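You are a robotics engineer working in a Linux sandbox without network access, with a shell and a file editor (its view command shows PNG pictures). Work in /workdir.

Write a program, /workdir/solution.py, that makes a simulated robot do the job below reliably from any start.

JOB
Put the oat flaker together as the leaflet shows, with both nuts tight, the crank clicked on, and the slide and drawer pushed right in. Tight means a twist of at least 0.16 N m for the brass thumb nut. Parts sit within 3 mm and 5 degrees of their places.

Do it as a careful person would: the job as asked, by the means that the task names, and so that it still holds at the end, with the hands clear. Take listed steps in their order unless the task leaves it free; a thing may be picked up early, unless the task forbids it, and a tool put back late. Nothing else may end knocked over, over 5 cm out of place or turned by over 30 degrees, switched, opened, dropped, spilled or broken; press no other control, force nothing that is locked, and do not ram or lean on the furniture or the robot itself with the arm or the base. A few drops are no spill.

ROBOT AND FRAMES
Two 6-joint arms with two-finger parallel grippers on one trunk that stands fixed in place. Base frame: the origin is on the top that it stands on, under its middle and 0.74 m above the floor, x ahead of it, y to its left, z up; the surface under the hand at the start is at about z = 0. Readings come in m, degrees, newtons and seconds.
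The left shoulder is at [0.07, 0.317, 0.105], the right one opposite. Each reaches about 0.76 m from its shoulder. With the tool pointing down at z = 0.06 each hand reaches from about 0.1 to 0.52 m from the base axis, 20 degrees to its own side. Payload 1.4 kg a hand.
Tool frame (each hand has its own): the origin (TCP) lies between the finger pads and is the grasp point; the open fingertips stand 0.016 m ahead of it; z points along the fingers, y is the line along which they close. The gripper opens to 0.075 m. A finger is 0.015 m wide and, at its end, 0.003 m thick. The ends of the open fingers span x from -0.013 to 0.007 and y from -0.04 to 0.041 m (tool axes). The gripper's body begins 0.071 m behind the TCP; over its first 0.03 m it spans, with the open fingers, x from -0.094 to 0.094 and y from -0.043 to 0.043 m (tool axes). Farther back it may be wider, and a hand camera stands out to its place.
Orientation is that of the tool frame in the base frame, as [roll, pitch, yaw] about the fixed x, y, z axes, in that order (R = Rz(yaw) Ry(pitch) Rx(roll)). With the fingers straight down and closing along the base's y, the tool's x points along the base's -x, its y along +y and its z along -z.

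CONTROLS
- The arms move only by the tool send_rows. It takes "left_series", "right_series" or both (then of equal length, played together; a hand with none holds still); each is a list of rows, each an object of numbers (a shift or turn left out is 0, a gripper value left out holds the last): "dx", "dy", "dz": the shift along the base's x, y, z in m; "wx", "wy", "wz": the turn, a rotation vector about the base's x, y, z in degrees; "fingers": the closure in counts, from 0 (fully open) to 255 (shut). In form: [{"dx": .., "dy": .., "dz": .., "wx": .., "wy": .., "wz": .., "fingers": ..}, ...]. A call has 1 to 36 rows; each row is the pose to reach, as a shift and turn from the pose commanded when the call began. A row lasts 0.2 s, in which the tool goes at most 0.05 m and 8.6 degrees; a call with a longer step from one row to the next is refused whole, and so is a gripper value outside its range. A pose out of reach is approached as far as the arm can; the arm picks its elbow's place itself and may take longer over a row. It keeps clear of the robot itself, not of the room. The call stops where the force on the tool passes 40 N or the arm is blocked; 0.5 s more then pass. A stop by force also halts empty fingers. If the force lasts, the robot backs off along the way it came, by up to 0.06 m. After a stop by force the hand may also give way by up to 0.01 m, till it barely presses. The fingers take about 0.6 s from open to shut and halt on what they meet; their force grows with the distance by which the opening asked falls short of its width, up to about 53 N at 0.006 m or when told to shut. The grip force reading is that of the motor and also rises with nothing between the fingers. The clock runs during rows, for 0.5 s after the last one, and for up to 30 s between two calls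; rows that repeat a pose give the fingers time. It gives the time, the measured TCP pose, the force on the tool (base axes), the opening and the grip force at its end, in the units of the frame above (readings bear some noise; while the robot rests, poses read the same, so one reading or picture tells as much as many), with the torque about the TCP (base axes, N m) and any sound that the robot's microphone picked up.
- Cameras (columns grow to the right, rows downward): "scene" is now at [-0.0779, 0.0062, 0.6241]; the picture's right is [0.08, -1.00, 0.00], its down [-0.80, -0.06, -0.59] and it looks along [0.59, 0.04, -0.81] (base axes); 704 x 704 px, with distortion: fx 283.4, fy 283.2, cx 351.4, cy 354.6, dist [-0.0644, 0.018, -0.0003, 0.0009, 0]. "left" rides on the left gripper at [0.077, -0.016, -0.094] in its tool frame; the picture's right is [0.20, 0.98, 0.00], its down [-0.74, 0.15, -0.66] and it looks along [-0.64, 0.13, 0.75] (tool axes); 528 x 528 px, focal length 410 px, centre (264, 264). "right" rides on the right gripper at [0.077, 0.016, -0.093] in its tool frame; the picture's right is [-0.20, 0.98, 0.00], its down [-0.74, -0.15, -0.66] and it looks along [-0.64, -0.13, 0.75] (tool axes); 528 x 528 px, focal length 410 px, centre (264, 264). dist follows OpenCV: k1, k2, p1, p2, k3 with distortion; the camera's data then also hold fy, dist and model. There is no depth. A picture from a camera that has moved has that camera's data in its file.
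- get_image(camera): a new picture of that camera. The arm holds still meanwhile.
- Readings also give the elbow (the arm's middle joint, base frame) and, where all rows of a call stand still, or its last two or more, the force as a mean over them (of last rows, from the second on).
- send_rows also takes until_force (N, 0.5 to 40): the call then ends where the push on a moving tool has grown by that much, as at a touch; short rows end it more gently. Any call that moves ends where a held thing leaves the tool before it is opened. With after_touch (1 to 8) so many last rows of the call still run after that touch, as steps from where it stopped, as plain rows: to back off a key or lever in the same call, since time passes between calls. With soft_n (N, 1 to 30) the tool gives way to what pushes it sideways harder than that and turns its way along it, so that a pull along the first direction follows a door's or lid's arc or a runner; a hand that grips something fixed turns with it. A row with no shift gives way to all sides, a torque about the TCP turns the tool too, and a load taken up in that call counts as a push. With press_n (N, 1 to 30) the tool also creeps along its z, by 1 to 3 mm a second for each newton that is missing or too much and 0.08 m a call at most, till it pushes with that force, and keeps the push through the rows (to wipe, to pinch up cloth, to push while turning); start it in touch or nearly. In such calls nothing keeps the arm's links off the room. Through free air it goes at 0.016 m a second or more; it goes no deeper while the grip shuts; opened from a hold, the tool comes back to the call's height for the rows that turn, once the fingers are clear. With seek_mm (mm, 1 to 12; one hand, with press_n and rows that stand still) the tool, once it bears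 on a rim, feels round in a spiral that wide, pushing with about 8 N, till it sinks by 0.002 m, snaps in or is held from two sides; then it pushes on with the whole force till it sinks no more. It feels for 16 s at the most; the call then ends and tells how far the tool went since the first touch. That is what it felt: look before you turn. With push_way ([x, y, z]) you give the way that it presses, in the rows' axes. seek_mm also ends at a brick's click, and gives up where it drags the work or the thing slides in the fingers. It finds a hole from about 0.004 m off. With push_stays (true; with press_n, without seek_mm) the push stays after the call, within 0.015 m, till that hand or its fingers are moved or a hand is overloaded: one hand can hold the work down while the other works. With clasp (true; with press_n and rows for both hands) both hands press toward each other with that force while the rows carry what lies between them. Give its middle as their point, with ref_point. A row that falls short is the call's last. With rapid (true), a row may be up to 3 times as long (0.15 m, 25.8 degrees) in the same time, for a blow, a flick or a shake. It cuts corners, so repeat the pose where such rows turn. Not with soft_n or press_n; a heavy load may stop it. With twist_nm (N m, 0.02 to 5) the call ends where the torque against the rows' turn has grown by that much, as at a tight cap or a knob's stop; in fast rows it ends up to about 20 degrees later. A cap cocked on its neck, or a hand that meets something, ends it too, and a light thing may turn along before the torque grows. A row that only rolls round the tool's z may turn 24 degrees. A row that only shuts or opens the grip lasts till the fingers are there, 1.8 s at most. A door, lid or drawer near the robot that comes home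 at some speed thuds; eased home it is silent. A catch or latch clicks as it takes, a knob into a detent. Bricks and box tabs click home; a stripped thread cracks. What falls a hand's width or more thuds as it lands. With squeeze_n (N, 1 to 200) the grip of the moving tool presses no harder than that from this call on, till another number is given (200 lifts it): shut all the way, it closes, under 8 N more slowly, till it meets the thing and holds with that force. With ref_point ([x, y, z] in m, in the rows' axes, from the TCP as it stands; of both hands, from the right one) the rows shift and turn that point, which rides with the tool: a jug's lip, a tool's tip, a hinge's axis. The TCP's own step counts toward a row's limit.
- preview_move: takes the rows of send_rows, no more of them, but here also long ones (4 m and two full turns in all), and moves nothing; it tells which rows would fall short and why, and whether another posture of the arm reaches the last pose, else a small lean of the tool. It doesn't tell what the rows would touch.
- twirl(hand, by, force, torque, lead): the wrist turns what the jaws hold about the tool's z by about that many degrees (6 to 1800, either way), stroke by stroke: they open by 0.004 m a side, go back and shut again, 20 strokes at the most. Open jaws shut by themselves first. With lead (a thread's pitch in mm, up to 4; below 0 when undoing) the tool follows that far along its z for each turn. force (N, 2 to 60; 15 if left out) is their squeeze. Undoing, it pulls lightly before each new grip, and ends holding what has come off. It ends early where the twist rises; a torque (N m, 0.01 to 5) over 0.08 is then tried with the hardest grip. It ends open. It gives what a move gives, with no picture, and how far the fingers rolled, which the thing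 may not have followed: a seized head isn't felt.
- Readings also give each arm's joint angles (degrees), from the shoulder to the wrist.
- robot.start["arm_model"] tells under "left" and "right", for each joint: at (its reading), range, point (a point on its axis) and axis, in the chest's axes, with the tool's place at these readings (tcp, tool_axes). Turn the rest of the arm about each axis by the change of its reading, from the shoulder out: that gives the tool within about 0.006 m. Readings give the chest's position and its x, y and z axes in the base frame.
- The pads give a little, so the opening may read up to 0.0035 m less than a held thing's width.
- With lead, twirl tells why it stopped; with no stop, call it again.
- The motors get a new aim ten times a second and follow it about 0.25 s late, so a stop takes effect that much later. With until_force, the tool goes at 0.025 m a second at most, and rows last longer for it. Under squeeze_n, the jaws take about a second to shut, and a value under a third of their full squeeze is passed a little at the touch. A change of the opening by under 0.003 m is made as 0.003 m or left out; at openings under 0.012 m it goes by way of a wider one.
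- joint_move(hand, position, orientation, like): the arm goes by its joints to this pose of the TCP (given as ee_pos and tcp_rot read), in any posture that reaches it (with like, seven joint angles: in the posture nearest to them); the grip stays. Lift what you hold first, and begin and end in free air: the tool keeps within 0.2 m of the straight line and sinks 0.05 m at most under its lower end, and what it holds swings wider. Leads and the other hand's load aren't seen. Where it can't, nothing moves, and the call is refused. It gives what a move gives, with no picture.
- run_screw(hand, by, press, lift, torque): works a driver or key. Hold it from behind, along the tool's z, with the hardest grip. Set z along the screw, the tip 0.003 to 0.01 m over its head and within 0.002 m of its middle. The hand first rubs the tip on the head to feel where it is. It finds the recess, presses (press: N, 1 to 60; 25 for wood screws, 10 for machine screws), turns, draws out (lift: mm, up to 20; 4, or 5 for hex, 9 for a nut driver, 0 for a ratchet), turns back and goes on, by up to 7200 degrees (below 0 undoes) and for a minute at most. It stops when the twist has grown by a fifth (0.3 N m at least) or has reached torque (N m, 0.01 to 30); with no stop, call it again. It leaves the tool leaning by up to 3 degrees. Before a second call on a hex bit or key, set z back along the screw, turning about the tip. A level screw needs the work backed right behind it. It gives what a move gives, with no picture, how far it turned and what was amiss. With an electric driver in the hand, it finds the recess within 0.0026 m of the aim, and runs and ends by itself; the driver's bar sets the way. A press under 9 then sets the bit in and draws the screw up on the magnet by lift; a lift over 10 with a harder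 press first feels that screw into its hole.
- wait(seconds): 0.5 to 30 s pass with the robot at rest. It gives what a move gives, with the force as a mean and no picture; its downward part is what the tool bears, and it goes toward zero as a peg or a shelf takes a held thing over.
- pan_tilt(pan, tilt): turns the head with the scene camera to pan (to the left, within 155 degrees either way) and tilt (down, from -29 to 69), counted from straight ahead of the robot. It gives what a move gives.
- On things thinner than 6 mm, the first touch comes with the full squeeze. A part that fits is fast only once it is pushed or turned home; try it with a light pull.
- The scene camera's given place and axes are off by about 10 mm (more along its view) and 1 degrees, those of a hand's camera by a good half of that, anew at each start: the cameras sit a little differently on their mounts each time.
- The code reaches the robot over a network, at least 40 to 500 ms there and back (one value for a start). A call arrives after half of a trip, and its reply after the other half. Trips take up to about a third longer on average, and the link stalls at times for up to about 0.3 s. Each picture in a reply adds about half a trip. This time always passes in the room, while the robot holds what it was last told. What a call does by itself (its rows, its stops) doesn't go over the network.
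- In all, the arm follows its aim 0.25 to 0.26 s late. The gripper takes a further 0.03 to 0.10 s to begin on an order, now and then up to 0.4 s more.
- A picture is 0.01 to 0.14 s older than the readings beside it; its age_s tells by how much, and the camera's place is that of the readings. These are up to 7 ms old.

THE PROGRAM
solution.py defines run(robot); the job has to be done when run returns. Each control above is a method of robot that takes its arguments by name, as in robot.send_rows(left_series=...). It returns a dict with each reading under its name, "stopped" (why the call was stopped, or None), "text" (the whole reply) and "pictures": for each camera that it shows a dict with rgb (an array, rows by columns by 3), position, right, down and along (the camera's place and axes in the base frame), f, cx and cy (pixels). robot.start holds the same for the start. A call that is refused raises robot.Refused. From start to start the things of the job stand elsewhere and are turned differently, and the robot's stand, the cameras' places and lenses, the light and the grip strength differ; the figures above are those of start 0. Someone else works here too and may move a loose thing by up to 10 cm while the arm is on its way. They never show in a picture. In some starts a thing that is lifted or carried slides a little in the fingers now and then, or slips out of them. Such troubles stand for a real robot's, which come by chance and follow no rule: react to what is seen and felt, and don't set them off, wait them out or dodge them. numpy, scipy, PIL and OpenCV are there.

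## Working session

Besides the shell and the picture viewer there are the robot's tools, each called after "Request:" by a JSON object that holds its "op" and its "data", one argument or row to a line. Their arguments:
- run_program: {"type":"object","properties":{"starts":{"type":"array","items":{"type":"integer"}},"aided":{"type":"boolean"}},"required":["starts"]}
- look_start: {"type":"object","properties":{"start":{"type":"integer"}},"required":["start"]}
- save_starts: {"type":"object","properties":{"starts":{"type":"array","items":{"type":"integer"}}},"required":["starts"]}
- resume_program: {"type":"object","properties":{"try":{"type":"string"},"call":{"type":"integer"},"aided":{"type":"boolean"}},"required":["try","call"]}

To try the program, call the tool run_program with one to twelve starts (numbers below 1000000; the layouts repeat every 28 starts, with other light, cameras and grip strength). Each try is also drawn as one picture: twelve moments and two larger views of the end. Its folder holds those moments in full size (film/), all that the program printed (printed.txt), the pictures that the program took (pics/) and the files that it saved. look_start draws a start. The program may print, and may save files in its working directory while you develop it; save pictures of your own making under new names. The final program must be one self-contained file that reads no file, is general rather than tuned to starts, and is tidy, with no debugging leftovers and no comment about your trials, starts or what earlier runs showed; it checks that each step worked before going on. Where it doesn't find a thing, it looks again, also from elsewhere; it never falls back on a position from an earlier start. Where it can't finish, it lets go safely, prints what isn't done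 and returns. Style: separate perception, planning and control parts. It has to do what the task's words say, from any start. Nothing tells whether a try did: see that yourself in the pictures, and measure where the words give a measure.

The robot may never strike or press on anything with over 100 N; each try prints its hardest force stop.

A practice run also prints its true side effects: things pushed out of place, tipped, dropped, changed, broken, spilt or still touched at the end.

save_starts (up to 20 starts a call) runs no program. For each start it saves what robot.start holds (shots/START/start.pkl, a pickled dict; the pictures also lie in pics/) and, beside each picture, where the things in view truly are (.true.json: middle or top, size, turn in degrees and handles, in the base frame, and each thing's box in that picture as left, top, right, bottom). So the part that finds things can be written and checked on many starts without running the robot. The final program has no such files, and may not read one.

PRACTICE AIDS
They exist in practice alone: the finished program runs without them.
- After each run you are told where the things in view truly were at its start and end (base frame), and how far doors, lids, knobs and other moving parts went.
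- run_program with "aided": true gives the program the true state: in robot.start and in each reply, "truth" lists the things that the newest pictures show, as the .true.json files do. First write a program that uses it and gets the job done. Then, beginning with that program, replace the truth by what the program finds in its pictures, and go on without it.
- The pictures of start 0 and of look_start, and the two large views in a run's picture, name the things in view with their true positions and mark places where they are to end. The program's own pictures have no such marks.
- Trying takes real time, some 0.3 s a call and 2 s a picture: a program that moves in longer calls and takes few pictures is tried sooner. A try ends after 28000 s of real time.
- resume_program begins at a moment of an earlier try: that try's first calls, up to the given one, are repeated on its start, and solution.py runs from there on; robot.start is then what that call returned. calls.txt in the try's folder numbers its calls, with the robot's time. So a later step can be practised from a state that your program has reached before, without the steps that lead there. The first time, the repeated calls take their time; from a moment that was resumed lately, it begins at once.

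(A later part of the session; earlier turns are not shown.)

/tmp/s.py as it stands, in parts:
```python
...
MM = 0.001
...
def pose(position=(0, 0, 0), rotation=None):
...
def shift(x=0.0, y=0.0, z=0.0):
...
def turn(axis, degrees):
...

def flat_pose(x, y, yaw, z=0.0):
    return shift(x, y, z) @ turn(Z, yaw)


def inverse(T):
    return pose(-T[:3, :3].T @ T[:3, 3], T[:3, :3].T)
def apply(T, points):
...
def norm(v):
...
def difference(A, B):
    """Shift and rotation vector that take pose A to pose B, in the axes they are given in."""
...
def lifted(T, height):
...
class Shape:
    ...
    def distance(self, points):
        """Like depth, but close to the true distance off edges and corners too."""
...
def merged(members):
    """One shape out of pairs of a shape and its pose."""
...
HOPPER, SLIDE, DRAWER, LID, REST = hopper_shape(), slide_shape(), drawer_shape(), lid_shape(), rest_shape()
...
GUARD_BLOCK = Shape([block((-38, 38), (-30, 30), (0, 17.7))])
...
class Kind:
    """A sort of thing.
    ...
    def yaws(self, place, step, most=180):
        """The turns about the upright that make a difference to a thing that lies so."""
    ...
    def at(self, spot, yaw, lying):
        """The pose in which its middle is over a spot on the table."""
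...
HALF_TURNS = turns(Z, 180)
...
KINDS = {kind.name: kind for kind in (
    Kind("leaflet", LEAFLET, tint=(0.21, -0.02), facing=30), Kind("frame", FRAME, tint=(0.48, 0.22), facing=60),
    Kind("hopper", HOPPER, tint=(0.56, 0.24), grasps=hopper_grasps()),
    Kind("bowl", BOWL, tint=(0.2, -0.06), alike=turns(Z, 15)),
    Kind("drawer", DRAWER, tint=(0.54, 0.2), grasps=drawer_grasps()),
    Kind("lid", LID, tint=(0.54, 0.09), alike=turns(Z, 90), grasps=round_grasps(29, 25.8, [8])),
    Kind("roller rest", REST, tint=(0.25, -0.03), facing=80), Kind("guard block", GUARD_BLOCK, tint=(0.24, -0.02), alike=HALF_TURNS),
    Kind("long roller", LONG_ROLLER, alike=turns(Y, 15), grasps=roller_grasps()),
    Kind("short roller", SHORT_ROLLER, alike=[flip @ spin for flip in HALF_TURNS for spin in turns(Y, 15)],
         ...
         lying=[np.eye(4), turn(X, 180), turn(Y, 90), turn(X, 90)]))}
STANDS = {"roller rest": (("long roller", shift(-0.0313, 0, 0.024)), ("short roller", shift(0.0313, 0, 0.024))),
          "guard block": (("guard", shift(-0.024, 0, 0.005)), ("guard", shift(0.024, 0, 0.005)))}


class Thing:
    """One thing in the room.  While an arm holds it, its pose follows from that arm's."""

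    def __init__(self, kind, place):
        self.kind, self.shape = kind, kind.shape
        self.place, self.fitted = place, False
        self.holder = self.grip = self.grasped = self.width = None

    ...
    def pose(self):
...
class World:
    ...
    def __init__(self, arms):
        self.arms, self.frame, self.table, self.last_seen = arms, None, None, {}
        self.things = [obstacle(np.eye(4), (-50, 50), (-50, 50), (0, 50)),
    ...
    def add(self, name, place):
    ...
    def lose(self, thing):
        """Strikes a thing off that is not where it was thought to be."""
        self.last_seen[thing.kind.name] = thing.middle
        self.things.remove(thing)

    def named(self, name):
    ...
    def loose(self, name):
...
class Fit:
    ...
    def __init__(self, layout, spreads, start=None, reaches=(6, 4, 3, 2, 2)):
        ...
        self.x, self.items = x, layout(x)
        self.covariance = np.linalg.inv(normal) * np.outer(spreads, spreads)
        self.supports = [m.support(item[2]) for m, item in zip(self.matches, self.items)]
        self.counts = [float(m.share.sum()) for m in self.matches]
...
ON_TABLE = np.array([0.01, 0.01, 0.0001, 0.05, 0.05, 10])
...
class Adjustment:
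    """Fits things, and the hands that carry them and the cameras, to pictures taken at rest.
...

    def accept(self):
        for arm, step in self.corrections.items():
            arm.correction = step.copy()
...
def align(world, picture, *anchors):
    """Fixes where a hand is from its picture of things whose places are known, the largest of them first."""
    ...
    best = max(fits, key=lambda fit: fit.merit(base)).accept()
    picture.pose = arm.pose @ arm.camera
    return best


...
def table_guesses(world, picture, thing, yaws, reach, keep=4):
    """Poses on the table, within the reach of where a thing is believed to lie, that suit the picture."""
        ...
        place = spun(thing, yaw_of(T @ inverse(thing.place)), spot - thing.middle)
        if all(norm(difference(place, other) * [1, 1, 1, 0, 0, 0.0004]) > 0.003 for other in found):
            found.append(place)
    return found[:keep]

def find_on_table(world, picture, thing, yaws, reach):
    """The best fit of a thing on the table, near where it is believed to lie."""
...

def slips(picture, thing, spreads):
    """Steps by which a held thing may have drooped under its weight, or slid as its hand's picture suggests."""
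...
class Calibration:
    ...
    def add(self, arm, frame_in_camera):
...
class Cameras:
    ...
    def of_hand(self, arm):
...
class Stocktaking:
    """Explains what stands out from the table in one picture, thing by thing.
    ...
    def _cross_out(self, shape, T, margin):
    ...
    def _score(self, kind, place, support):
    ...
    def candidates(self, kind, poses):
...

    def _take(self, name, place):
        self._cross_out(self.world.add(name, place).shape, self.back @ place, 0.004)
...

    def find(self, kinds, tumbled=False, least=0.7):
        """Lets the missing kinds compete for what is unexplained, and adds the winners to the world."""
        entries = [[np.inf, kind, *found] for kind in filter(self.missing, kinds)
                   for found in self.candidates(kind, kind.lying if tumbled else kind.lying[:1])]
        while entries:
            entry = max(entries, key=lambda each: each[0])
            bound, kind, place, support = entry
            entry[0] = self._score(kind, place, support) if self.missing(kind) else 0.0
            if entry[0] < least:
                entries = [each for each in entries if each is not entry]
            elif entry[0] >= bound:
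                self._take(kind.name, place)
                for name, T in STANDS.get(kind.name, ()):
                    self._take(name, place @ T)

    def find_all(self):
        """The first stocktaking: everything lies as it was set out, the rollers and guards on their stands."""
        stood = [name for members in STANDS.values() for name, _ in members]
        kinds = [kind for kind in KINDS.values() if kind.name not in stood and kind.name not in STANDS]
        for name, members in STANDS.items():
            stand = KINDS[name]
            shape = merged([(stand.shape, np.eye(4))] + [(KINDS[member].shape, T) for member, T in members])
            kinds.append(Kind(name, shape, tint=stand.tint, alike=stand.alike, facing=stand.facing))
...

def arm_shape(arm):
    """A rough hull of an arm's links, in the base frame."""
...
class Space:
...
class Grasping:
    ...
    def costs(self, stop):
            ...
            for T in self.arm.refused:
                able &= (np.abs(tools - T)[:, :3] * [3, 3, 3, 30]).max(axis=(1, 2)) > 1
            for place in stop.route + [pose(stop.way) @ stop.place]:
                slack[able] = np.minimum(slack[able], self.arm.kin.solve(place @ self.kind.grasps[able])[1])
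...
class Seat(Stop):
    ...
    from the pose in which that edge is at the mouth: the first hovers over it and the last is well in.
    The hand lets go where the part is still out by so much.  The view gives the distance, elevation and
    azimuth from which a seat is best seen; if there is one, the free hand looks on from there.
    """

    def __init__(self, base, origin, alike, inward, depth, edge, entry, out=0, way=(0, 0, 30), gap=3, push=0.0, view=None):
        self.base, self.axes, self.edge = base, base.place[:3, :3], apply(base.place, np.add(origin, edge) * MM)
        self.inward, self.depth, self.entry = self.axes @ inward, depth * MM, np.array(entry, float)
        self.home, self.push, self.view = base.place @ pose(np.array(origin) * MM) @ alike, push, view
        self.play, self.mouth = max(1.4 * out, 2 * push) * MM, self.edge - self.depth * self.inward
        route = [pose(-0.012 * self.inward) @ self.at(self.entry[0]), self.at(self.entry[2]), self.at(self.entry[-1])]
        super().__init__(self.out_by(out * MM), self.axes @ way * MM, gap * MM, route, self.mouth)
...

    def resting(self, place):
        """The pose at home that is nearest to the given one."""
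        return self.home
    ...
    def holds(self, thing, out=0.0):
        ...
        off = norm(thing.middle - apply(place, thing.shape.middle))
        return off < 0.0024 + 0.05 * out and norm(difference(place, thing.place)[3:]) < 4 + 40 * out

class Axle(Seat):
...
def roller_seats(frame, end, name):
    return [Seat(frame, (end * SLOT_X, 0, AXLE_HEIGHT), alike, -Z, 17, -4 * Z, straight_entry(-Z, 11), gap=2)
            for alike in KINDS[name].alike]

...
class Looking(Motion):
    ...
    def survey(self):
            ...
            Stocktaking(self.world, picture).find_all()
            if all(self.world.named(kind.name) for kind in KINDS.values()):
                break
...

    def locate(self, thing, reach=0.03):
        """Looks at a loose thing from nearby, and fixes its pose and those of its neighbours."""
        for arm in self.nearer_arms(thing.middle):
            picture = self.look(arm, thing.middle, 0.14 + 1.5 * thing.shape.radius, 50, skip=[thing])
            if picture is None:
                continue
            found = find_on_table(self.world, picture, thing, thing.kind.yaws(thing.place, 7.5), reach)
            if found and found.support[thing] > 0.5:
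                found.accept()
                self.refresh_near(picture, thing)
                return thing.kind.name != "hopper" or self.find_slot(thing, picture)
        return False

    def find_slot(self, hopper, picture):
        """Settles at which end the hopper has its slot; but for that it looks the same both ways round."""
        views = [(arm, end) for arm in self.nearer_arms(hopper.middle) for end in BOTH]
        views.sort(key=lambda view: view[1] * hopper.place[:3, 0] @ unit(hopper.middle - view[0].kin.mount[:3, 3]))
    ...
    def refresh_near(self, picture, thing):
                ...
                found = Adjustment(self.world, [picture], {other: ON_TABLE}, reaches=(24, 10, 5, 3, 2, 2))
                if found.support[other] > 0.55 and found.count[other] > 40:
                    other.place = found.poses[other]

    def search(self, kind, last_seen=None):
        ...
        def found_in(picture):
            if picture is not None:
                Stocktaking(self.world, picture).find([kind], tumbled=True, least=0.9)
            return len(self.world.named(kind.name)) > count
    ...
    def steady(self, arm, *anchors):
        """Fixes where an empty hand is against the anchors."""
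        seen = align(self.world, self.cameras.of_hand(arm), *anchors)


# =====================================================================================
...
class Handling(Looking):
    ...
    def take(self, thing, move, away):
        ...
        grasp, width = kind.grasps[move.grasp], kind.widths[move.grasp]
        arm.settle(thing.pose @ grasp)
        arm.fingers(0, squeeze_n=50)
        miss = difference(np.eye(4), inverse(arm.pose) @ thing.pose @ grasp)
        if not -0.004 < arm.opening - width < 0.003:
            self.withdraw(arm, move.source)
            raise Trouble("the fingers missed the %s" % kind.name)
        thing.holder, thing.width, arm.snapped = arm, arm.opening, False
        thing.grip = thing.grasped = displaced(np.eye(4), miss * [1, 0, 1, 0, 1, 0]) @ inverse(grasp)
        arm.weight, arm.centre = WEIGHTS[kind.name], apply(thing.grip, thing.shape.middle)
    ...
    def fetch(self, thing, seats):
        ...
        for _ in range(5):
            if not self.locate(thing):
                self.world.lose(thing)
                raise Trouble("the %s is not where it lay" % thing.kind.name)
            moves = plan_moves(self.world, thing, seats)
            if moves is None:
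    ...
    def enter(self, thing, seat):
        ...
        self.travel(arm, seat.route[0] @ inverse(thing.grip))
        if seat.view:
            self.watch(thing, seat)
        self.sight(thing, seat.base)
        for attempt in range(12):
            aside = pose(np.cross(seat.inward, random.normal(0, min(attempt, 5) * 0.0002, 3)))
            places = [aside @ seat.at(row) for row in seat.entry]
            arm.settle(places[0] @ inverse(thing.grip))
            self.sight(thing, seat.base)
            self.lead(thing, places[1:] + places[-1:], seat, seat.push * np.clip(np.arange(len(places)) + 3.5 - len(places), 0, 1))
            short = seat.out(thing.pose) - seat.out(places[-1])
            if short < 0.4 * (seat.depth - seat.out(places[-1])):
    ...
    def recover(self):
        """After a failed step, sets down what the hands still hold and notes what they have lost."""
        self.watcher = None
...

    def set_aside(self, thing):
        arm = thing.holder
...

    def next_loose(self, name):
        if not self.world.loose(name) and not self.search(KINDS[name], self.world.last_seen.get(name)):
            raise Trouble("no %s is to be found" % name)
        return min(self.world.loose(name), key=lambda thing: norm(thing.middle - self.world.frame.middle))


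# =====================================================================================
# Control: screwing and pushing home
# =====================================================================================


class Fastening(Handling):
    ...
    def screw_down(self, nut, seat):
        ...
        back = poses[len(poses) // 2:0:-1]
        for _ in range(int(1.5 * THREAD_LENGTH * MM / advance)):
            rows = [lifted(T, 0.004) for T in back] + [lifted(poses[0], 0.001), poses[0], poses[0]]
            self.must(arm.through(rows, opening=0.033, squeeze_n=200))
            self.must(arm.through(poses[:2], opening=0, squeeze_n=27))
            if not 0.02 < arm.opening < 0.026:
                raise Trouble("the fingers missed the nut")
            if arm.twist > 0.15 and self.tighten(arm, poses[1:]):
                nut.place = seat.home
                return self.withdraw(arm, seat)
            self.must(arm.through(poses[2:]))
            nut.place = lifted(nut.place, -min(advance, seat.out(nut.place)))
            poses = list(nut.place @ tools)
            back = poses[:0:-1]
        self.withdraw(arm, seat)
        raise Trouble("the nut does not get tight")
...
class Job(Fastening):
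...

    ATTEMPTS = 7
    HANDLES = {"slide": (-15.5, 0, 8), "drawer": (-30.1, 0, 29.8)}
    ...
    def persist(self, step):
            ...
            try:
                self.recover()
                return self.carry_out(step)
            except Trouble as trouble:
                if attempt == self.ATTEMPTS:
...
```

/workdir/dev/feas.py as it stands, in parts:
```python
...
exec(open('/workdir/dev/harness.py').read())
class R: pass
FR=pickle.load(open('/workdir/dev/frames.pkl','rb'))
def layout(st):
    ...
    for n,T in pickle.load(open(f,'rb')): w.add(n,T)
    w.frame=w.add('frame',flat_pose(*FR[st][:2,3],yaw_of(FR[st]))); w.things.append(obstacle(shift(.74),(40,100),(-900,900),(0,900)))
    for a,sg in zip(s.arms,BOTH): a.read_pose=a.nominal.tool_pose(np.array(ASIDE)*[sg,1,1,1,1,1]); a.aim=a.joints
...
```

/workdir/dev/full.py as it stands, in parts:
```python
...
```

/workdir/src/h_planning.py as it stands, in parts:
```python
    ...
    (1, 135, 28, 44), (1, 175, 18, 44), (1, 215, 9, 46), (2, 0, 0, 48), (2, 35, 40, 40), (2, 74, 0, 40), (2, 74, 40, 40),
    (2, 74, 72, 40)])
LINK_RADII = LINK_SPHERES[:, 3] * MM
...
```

View /workdir/view/a.png

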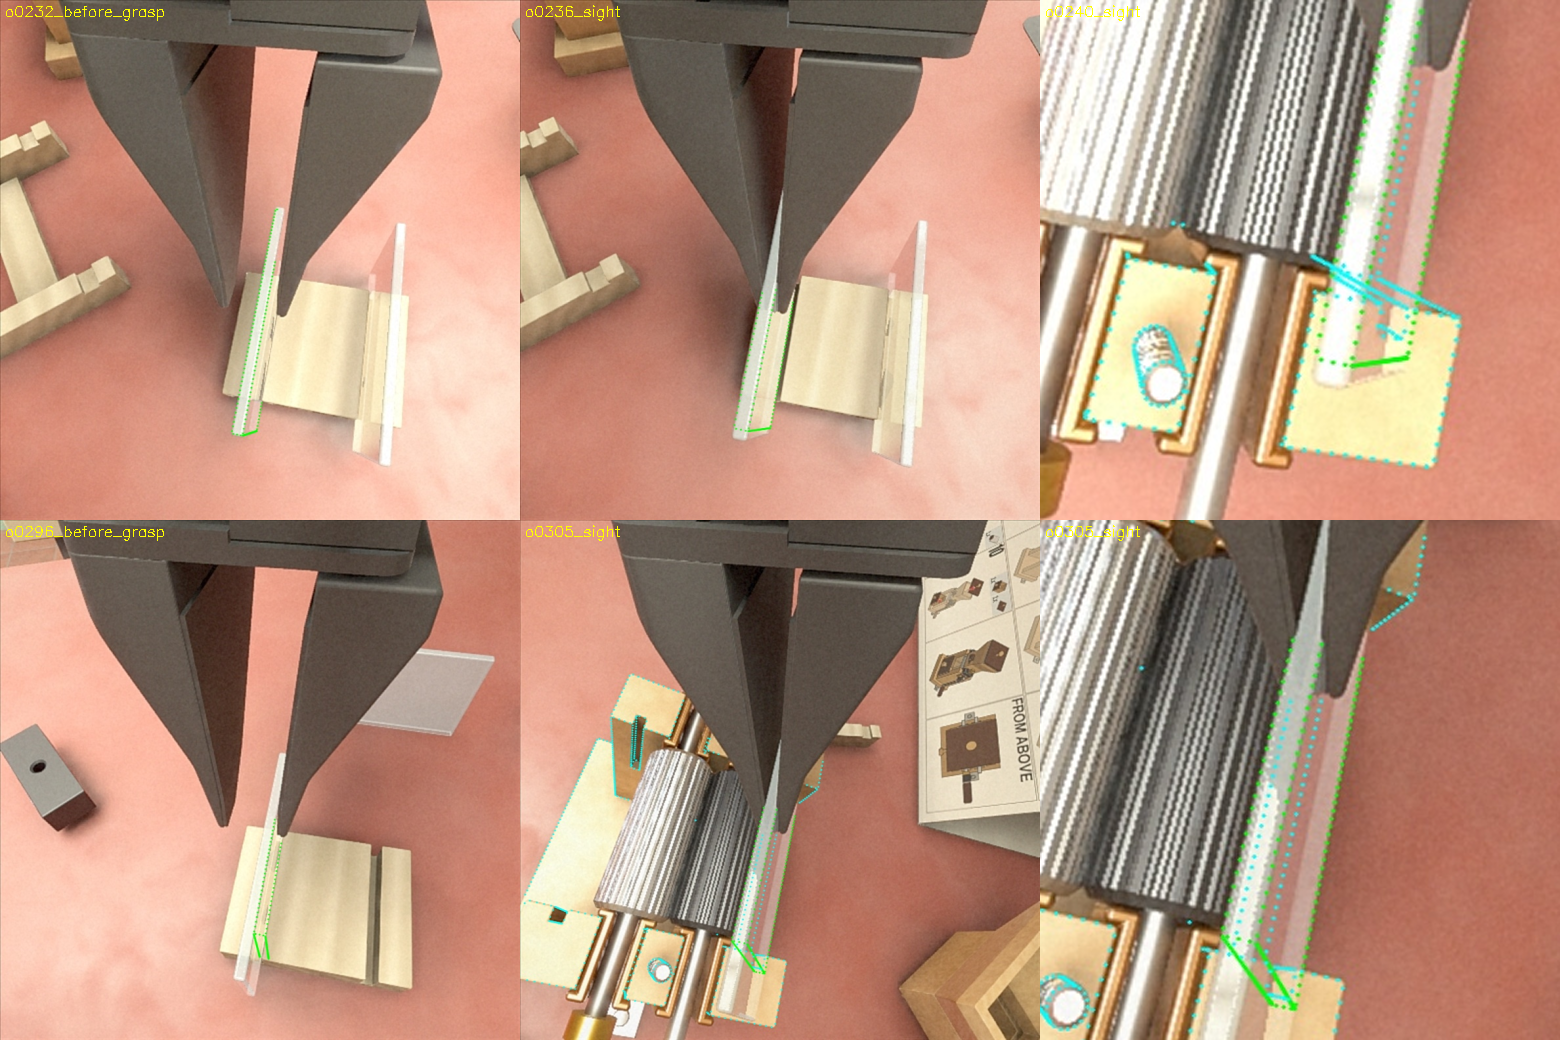

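```bash
cd /workdir
cat > /tmp/e.py <<'EOF'
exec(open('/workdir/dev/ed.py').read())
sub('a_geo','''def flat_pose(x, y, yaw, z=0.0):
    return shift(x, y, z) @ turn(Z, yaw)


''','')
sub('h_plan','(2, 74, 72, 40)])','(2, 74, 68, 38)])')
sub('h_plan','''                able &= (np.abs(tools - T)[:, :3] * [3, 3, 3, 30]).max(axis=(1, 2)) > 1
''','''                able &= (np.abs(tools - T)[:, :3] * [4, 4, 4, 22]).max(axis=(1, 2)) > 1
''')
sub('f_vis','''        self.covariance = np.linalg.inv(normal) * np.outer(spreads, spreads)
''','')
# stands
sub('e_world','''    Kind("roller rest", REST, tint=(0.25, -0.03), facing=80), Kind("guard block", GUARD_BLOCK, tint=(0.24, -0.02), alike=HALF_TURNS),
''','''    Kind("roller rest", REST), Kind("guard block", GUARD_BLOCK, alike=HALF_TURNS),
''')
span('e_world','STANDS = {','class Thing','''STANDS = {
    "full roller rest": (("roller rest", np.eye(4)), ("long roller", shift(-0.0313, 0, 0.024)),
                         ("short roller", shift(0.0313, 0, 0.024))),
    "full guard block": (("guard block", np.eye(4)), ("guard", shift(-0.024, 0, 0.005)), ("guard", shift(0.024, 0, 0.005)))}
KINDS.update({name: Kind(name, merged([(KINDS[member].shape, T) for member, T in STANDS[name]]), tint=(0.25, -0.03), **more)
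              for name, more in zip(STANDS, ({"facing": 60}, {"alike": HALF_TURNS}))})
STOOD = {member: name for name, members in STANDS.items() for member, _ in members}
SET_OUT = [kind for kind in KINDS.values() if kind.name not in STOOD]


''')
sub('e_world','''        self.place, self.fitted = place, False
''','''        self.place, self.fitted, self.tumbled = place, False, False
''')
sub('e_world','self.arms, self.frame, self.table, self.last_seen = arms, None, None, {}','self.arms, self.frame, self.table, self.lost = arms, None, None, []')
sub('e_world','''        self.last_seen[thing.kind.name] = thing.middle
        self.things.remove(thing)
''','''        self.lost.append(thing)
        self.things.remove(thing)

    def unpack(self, stand):
        """Counts a stand and the parts on it as separate things from now on."""
        self.things.remove(stand)
        for name, T in STANDS[stand.kind.name]:
            self.add(name, stand.place @ T)

    def missing(self, kind):
        return len(self.named(kind.name)) < kind.count

    def taken(self, point, but):
        """Whether a point lies in some other thing."""
        return any(norm(point - thing.middle) < 0.012 or thing.shape.distance(apply(inverse(thing.pose), point[None]))[0] < 0.002
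                   for thing in self.things if thing is not but)
''')
span('g_survey','    def _take(self','def arm_shape','''    def find(self, kinds, tumbled=False, least=0.7):
        """Lets the missing kinds compete for what is unexplained, and adds the winners to the world."""
        entries = [[np.inf, kind, *found] for kind in filter(self.world.missing, kinds)
                   for found in self.candidates(kind, kind.lying if tumbled else kind.lying[:1])]
        while entries:
            entry = max(entries, key=lambda each: each[0])
            bound, kind, place, support = entry
            entry[0] = self._score(kind, place, support) if self.world.missing(kind) else 0.0
            if entry[0] < least:
                entries = [each for each in entries if each is not entry]
            elif entry[0] >= bound:
                log('found', kind.name, round(entry[0], 2), apply(place, kind.shape.middle) * 1e3) if self.world.frame or entry[0] < 1 else 0  #D
                self.world.add(kind.name, place).tumbled = tumbled
                self._cross_out(kind.shape, self.back @ place, 0.004)

    def find_all(self):
        """The first stocktaking: everything lies as it was set out, the rollers and guards on their stands."""
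        for least in (1.1, 1.0, 0.85, 0.7):
            self.find(SET_OUT, least=least)


''')
sub('j_skills','if all(self.world.named(kind.name) for kind in KINDS.values()):','if not any(map(self.world.missing, SET_OUT)):')
# finding on the table
sub('g_perc','''        if all(norm(difference(place, other) * [1, 1, 1, 0, 0, 0.0004]) > 0.003 for other in found):
            found.append(place)''','''        new = all(norm(difference(place, other) * [1, 1, 1, 0, 0, 0.0004]) > 0.003 for other in found)
        if new and not world.taken(spot, thing):
            found.append(place)''')
span('g_perc','def find_on_table','def slips','''def find_on_table(world, picture, thing, reach, most=180):
    """The best fit of a thing on the table, near where it is believed to lie and turned by so much at the most; or None."""
    believed, middle, guesses, trials = thing.place, thing.middle, [], []
    for thing.place in [thing.kind.at(middle, 0, lying) for lying in thing.kind.lying] if thing.tumbled else [believed]:
        guesses += table_guesses(world, picture, thing, thing.kind.yaws(thing.place, min(7.5, most), most), reach)
    for thing.place in guesses:
        trials.append(Adjustment(world, [picture], {thing: ON_TABLE}, reaches=(12, 9, 6, 4, 3, 2, 2)))
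    thing.place = believed
    return max(trials, key=lambda trial: trial.rank(thing), default=None)


def find_again(world, picture, thing):
    """The best fit of a thing on the table whose pose is known to within some millimetres."""
    fits = [Adjustment(world, [picture], {thing: ON_TABLE / 4}, reaches=(24, 10, 5, 3, 2, 2)),
            find_on_table(world, picture, thing, 0.01, 5)]
    return max(filter(None, fits), key=lambda fit: fit.rank(thing) - 8 * norm(fit.moved(thing)))


''')
sub('g_perc','''    def accept(self):
''','''    def rank(self, thing):
        """A thing's support, marked down where little of it shows."""
        return self.support[thing] * self.count[thing] / (self.count[thing] + 40)

    def moved(self, thing):
        return apply(self.poses[thing], thing.shape.middle) - self.before[thing][1]

    def accept(self):
''')
span('j_skills','    def locate(self','    def find_slot','''    def locate(self, thing, reach=0.03):
        """Looks at a loose thing from nearby, and fixes its pose and those of its neighbours."""
        for arm in self.nearer_arms(thing.middle):
            picture = self.look(arm, thing.middle, 0.14 + 1.5 * thing.shape.radius, 50, skip=[thing])
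            found = picture and find_on_table(self.world, picture, thing, reach)
            if found: show(found, "locate " + thing.kind.name)  #D
            if found and found.support[thing] > 0.5 and found.count[thing] > 60:
                found.accept()
                thing.tumbled = False
                self.refresh_near(picture, thing)
                if thing.kind.name != "hopper" or self.find_slot(thing, picture):
                    return
        self.world.lose(thing)
        raise Trouble("the %s is not where it lay" % thing.kind.name)

''')
sub('j_skills','''                if found.support[other] > 0.55 and found.count[other] > 40:
''','''                if found.support[other] > 0.55 and found.count[other] > 40 and norm(found.moved(other)) < 0.025:
''')
sub('j_skills','''Stocktaking(self.world, picture).find([kind], tumbled=True, least=0.9)''','''Stocktaking(self.world, picture).find([kind], tumbled=kind.name not in STANDS, least=0.9)''')
sub('j_skills','''        seen = align(self.world, self.cameras.of_hand(arm), *anchors)
        show(seen, "steady")  #D
''','''        align(self.world, self.cameras.of_hand(arm), *anchors)
''')
sub('g_perc','''    picture.pose = arm.pose @ arm.camera
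    return best
''','''    picture.pose = arm.pose @ arm.camera
    if best.support[base] < 0.6 or len(anchors) > 1: show(best, "align")  #D
''')
sub('k_hand','''            if not self.locate(thing):
                self.world.lose(thing)
                raise Trouble("the %s is not where it lay" % thing.kind.name)
''','''            self.locate(thing)
''')
sub('k_hand','''        if not self.locate(thing):
            return self.world.lose(thing)
''','''        self.locate(thing)
''')
span('k_hand','    def next_loose',None,'''    def next_loose(self, name):
        """The loose part of a kind that lies nearest to the frame."""
        stand = KINDS.get(STOOD.get(name))
        if stand and not self.world.named(STANDS[stand.name][0][0]) and (self.world.named(stand.name) or self.search(stand)):
            self.locate(self.world.named(stand.name)[0], 0.08)
            self.world.unpack(self.world.named(stand.name)[0])
        if not self.world.loose(name) and not self.search(KINDS[name]):
            raise Trouble("no %s is to be found" % name)
        return min(self.world.loose(name), key=lambda thing: norm(thing.middle - self.world.frame.middle))
''')
sub('k_hand','''        """After a failed step, sets down what the hands still hold and notes what they have lost."""''','''        """After a failed step, sets down what the hands still hold."""''')
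sub('k_hand','''    def set_aside(self''','''    def find_lost(self):
        while self.world.lost:
            thing = self.world.lost.pop()
            self.search(thing.kind, thing.middle)

    def set_aside(self''')
sub('m_job','''                self.recover()
                return''','''                self.recover()
                self.find_lost()
                return''')
sub('m_job','ATTEMPTS = 7','ATTEMPTS = 10')
sub('k_hand','''        arm.settle(thing.pose @ grasp)
        arm.fingers(0, squeeze_n=50)
        miss = difference(np.eye(4), inverse(arm.pose) @ thing.pose @ grasp)
        log("closed", arm.opening * 1e3, width * 1e3, miss * U, arm.force)  #D
        if not -0.004 < arm.opening - width < 0.003:
            self.withdraw(arm, move.source)
            raise Trouble("the fingers missed the %s" % kind.name)
''','''        if arm.settle(thing.pose @ grasp) or norm(difference(arm.pose, thing.pose @ grasp)[:3]) > 0.006:
            arm.line(pose(move.source.way) @ thing.pose @ grasp)
            raise Trouble("the hand cannot get at the %s" % kind.name)
        arm.fingers(0, squeeze_n=50)
        miss = difference(np.eye(4), inverse(arm.pose) @ thing.pose @ grasp)
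        log("closed", arm.opening * 1e3, width * 1e3, miss * U, arm.force)  #D
        if not -0.004 < arm.opening - width < 0.003:
            self.withdraw(arm, move.source)
            raise Trouble("the fingers missed the %s" % kind.name)
''')
sub('k_hand','''        if seat.view:
            self.watch(thing, seat)
        self.sight(thing, seat.base)
        for attempt in range(12):
            aside = pose(np.cross(seat.inward, random.normal(0, min(attempt, 5) * 0.0002, 3)))
''','''        for attempt in range(12):
            if attempt == (0 if seat.view else 2):
                self.watch(thing, seat)
            if attempt == 0:
                self.sight(thing, seat.base)
            aside = pose(np.cross(seat.inward, random.normal(0, min(attempt, 8) * 0.0002, 3)))
''')
# seats
sub('h_seats','''    The hand lets go where the part is still out by so much.  The view gives the distance, elevation and
    azimuth from which a seat is best seen; if there is one, the free hand looks on from there.
    """

    def __init__(self, base, origin, alike, inward, depth, edge, entry, out=0, way=(0, 0, 30), gap=3, push=0.0, view=None):
''','''    The hand lets go where the part is still out by so much.  The view gives the distance, elevation and
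    azimuth from which a seat is best seen; if there is one, the free hand looks on from there.  A part
    that is seen to be within the slack of its place sits in it.
    """

    def __init__(self, base, origin, alike, inward, depth, edge, entry, out=0, way=(0, 0, 30), gap=3, push=0.0, view=None,
                 slack=2.4):
''')
sub('h_seats','''        self.play, self.mouth = max(1.4 * out, 2 * push) * MM, self.edge - self.depth * self.inward
''','''        self.play, self.slack, self.mouth = max(1.4 * out, 2 * push) * MM, slack * MM, self.edge - self.depth * self.inward
''')
sub('h_seats','return off < 0.0024 + 0.05 * out','return off < self.slack + 0.05 * out')
sub('h_seats','straight_entry(-Z, 11), gap=2)\n            for alike','straight_entry(-Z, 11), gap=2,\n                 slack=5.5) for alike')
sub('h_seats','''    def resting(self, place):
        """The pose at home that is nearest to the given one."""''','''    def resting(self, _place):
        """The pose at home that is nearest to the given one."""''')
# nut
sub('l_fast','opening=0, squeeze_n=27)','opening=0, squeeze_n=34)')
sub('l_fast','''            if arm.twist > 0.15 and self.tighten(arm, poses[1:]):
                nut.place = seat.home
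                return self.withdraw(arm, seat)
            self.must(arm.through(poses[2:]))
            nut.place = lifted(nut.place, -min(advance, seat.out(nut.place)))
            poses = list(nut.place @ tools)
            back = poses[:0:-1]
''','''            if arm.twist < 0.11 and stroke < 1.1 * strokes:
                self.must(arm.through(poses[2:]))
                nut.place = lifted(nut.place, -min(advance, seat.out(nut.place)))
                poses = list(nut.place @ tools)
                back = poses[:0:-1]
            elif self.tighten(arm, poses[1:]):
                nut.place = seat.home
                return self.withdraw(arm, seat)
            else:
                back = poses[min(5, len(poses) - 1):0:-1]
''')
sub('l_fast','''        for _ in range(int(1.5 * THREAD_LENGTH * MM / advance)):
''','''        strokes = (seat.out(nut.place) + 0.0015) / advance
        for stroke in range(int(1.1 * strokes) + 8):
''')
EOF
python3 /tmp/e.py; sed -i 's/flat_pose(\*\(.*\)\[:2\],yaw))/flat(*\1[:2],yaw))/; s/flat_pose(\*FR/flat(*FR/; s/^class R: pass/class R: pass\nflat=lambda x,y,a: shift(x,y)@turn(Z,a)/' dev/feas.py; python3 dev/build.py /tmp/s.py; dev/lg.sh '037_start*' 'strokes|error nut|tighten 0.3[6-9]|tighten 0.[4-9]|pulled' 90 | grep -v == | head -40; (python3 dev/feas.py all > /tmp/feas.txt 2>&1 &)
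```

```text
undefined set()
unused defs set()
unused globals set()
set-only attrs {'force'}
unused local align {'best'}
unused local resting {'_place'}
lines 2664 long [527, 625, 1059, 1327, 1375, 1805, 1815, 1999, 2179, 2220, 2364, 2379, 2564]
[360 623s] pulled 0 [ 0.64 -0.66 4.32 -0.28 0.45 0.01] [-0.3 0.2 -1.4]
[366 630s] pulled 1 [ 0.38 -0.66 0.96 -0.34 0.51 -0.19] [-1.9 -3.4 -3.9]
[370 633s] error nut [ 0.36 -0.01 7.62 0.59 -0.53 -0.12]
[370 633s] strokes left 15 -0.9
[463 888s] tighten 0.40 0.55
[482 919s] pulled 0 [-0.55 1.51 3.5 -0.46 0.39 -0.07] [-2. -2. -2.8]
[486 922s] error nut [ 0.75 0.13 7.26 0.23 -0.79 0.16]
[486 922s] strokes right 15 -0.9
[572 1155s] tighten 0.40 0.47
[414 699s] pulled 0 [-0.47 0.26 4.64 -0.24 0.2 0. ] [-2.1 -2.8 -4.2]
[420 705s] pulled 1 [-0.46 -0.85 2.3 -0.22 0.53 -0.19] [-2.4 -4.3 -6.6]
[424 709s] error nut [-0.73 -1.08 10.1 -1.07 1.61 0.01]
[424 709s] strokes left 15 -0.9
[491 905s] tighten 0.40 0.55
[510 938s] pulled 0 [ 0.93 0.26 4.71 -0.24 0.46 -0.02] [-0.5 -0.4 -2.2]
[515 943s] pulled 1 [ 0.8 1.03 3.88 -0.27 0.48 -0.02] [-1.6 -0.6 -2.9]
[521 949s] pulled 2 [ 0.38 1.12 4.84 -0.07 0. 0.08] [-0.8 -1.8 -2.4]
[526 955s] pulled 3 [0.18 0.27 4.36 0. 0.35 0.14] [-2.5 -2.7 -2.6]
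[531 960s] pulled 4 [0.15 0.31 6.34 0.31 0.01 0.31] [-1.9 -0.1 -2.1]
[537 966s] pulled 5 [ 0.75 -0.48 4.83 -0.18 0.36 -0.04] [-2.1 -1.9 -4. ]
[542 971s] pulled 6 [ 0.48 0.37 4.98 -0.22 -0.01 -0.33] [-0.9 -0.8 -1.9]
[547 977s] pulled 7 [ 1.26 0.85 3.29 -0.5 0.35 -0.24] [-2. -1.3 -2.1]
[551 980s] error nut [ 0.71 0.04 6.67 0.03 -1.18 0.01]
[551 980s] strokes right 15 -0.9
[618 1172s] tighten 0.41 0.41
[275 520s] pulled 0 [-1.56 -0.62 3.1 -0.16 0.83 0.04] [-0.9 1.5 -2.8]
[279 524s] error nut [ 0.5 -0.08 7.59 1.18 -0.14 0.17]
[279 524s] strokes left 15 -0.9
[349 735s] tighten 0.37 0.32
[369 775s] pulled 0 [-0.95 -0.44 2.13 0.1 0.61 -0.07] [-2.3 3.1 -3.2]
[373 778s] error nut [ 0.34 0.09 7.44 -0.4 -0.27 -0.07]
[373 778s] strokes left 15 -0.9
[474 1086s] error nut [ 0.67 -0.29 0.87 -0.28 -0.97 0.07]
[474 1086s] strokes left 15 -0.9
[510 1180s] tighten 0.37 0.42
[333 649s] pulled 0 [-0.44 0.25 3.73 -0.2 0.49 -0. ] [-2.6 -1.1 -3.2]
[339 656s] pulled 1 [-0.68 -0.26 2.29 -0.27 0.81 -0.04] [-1.2 -0.1 -2. ]
[343 660s] error nut [ 0.22 -0.24 8.35 -0.46 1.16 0.33]
[343 660s] strokes right 15 -0.9
[410 866s] tighten 0.39 0.35
```

```bash
cd /workdir; cat /tmp/feas.txt | tail -60; wc -l src/*.py
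```

```text
0 y+0.04 bu:ll bu:l bu:l bu:l sh:l lo:l gu:l gu:l cl:l cl:l nu:l nu:r cr:? ho:l sl:rl dr:rl li:r 6s
1 y+0.07 bu:l bu:l bu:XX bu:r sh:l lo:l gu:l gu:l cl:l cl:? nu:l nu:l cr:r ho:r sl:rl dr:rl li:r 5s
2 y-0.04 bu:l bu:lr bu:l bu:l sh:l lo:l gu:r gu:r cl:l cl:l nu:l nu:r cr:? ho:rl sl:r dr:rr li:r 5s
3 y+0.00 bu:l bu:r bu:l bu:l sh:l lo:l gu:l gu:l cl:l cl:l nu:l nu:r cr:? ho:r sl:rl dr:r li:r 5s
4 y+0.11 bu:ll bu:l bu:l bu:l sh:l lo:l gu:l gu:l cl:l cl:l nu:l nu:l cr:? ho:rr sl:rl dr:r li:r 4s
5 y-0.00 bu:l bu:r bu:l bu:lr sh:l lo:l gu:l gu:l cl:r cl:l nu:l nu:r cr:? ho:rl sl:r dr:rr li:r 5s
6 y+0.01 bu:l bu:r bu:l bu:l sh:XX lo:l gu:l gu:l cl:l cl:? nu:l nu:r cr:r ho:r sl:rl dr:rr li:r 6s
7 y-0.10 bu:r bu:rr bu:r bu:r sh:l lo:l gu:l gu:l cl:r cl:lr nu:r nu:r cr:? ho:r sl:r dr:r li:r 4s
8 y-0.00 bu:ll bu:r bu:l bu:l sh:l lo:l gu:l gu:l cl:l cl:? nu:r nu:r cr:r ho:r sl:r dr:r li:r 4s
9 y+0.09 bu:rl bu:l bu:ll bu:? sh:l lo:l gu:l gu:l cl:l cl:l nu:l nu:l cr:l ho:ll sl:rl dr:rl li:r 6s
10 y-0.00 bu:XX bu:r bu:l bu:l sh:l lo:l gu:l gu:l cl:l cl:? nu:l nu:r cr:r ho:r sl:r dr:rr li:r 5s
11 y-0.09 bu:rr bu:r bu:l bu:lr sh:l lo:l gu:l gu:l cl:l cl:lr nu:r nu:r cr:? ho:r sl:rr dr:r li:r 5s
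12 y-0.10 bu:r bu:r bu:r bu:r sh:l lo:l gu:l gu:l cl:lr cl:lr nu:r nu:? cr:r ho:r sl:rr dr:r li:r 3s
13 y-0.11 bu:rr bu:r bu:l bu:lr sh:l lo:l gu:r gu:l cl:l cl:lr nu:r nu:r cr:? ho:r sl:rr dr:r li:r 5s
    86 src/a_geometry.py
   127 src/b_shapes.py
   144 src/c_parts.py
    81 src/d_kinematics.py
   192 src/e_world.py
   232 src/f_vision.py
   301 src/g_perception.py
   153 src/g_survey.py
   396 src/h_planning.py
   151 src/h_seats.py
   138 src/i_control.py
   239 src/j_skills.py
   174 src/k_handling.py
   117 src/l_fastening.py
   130 src/m_job.py
  2661 total
```

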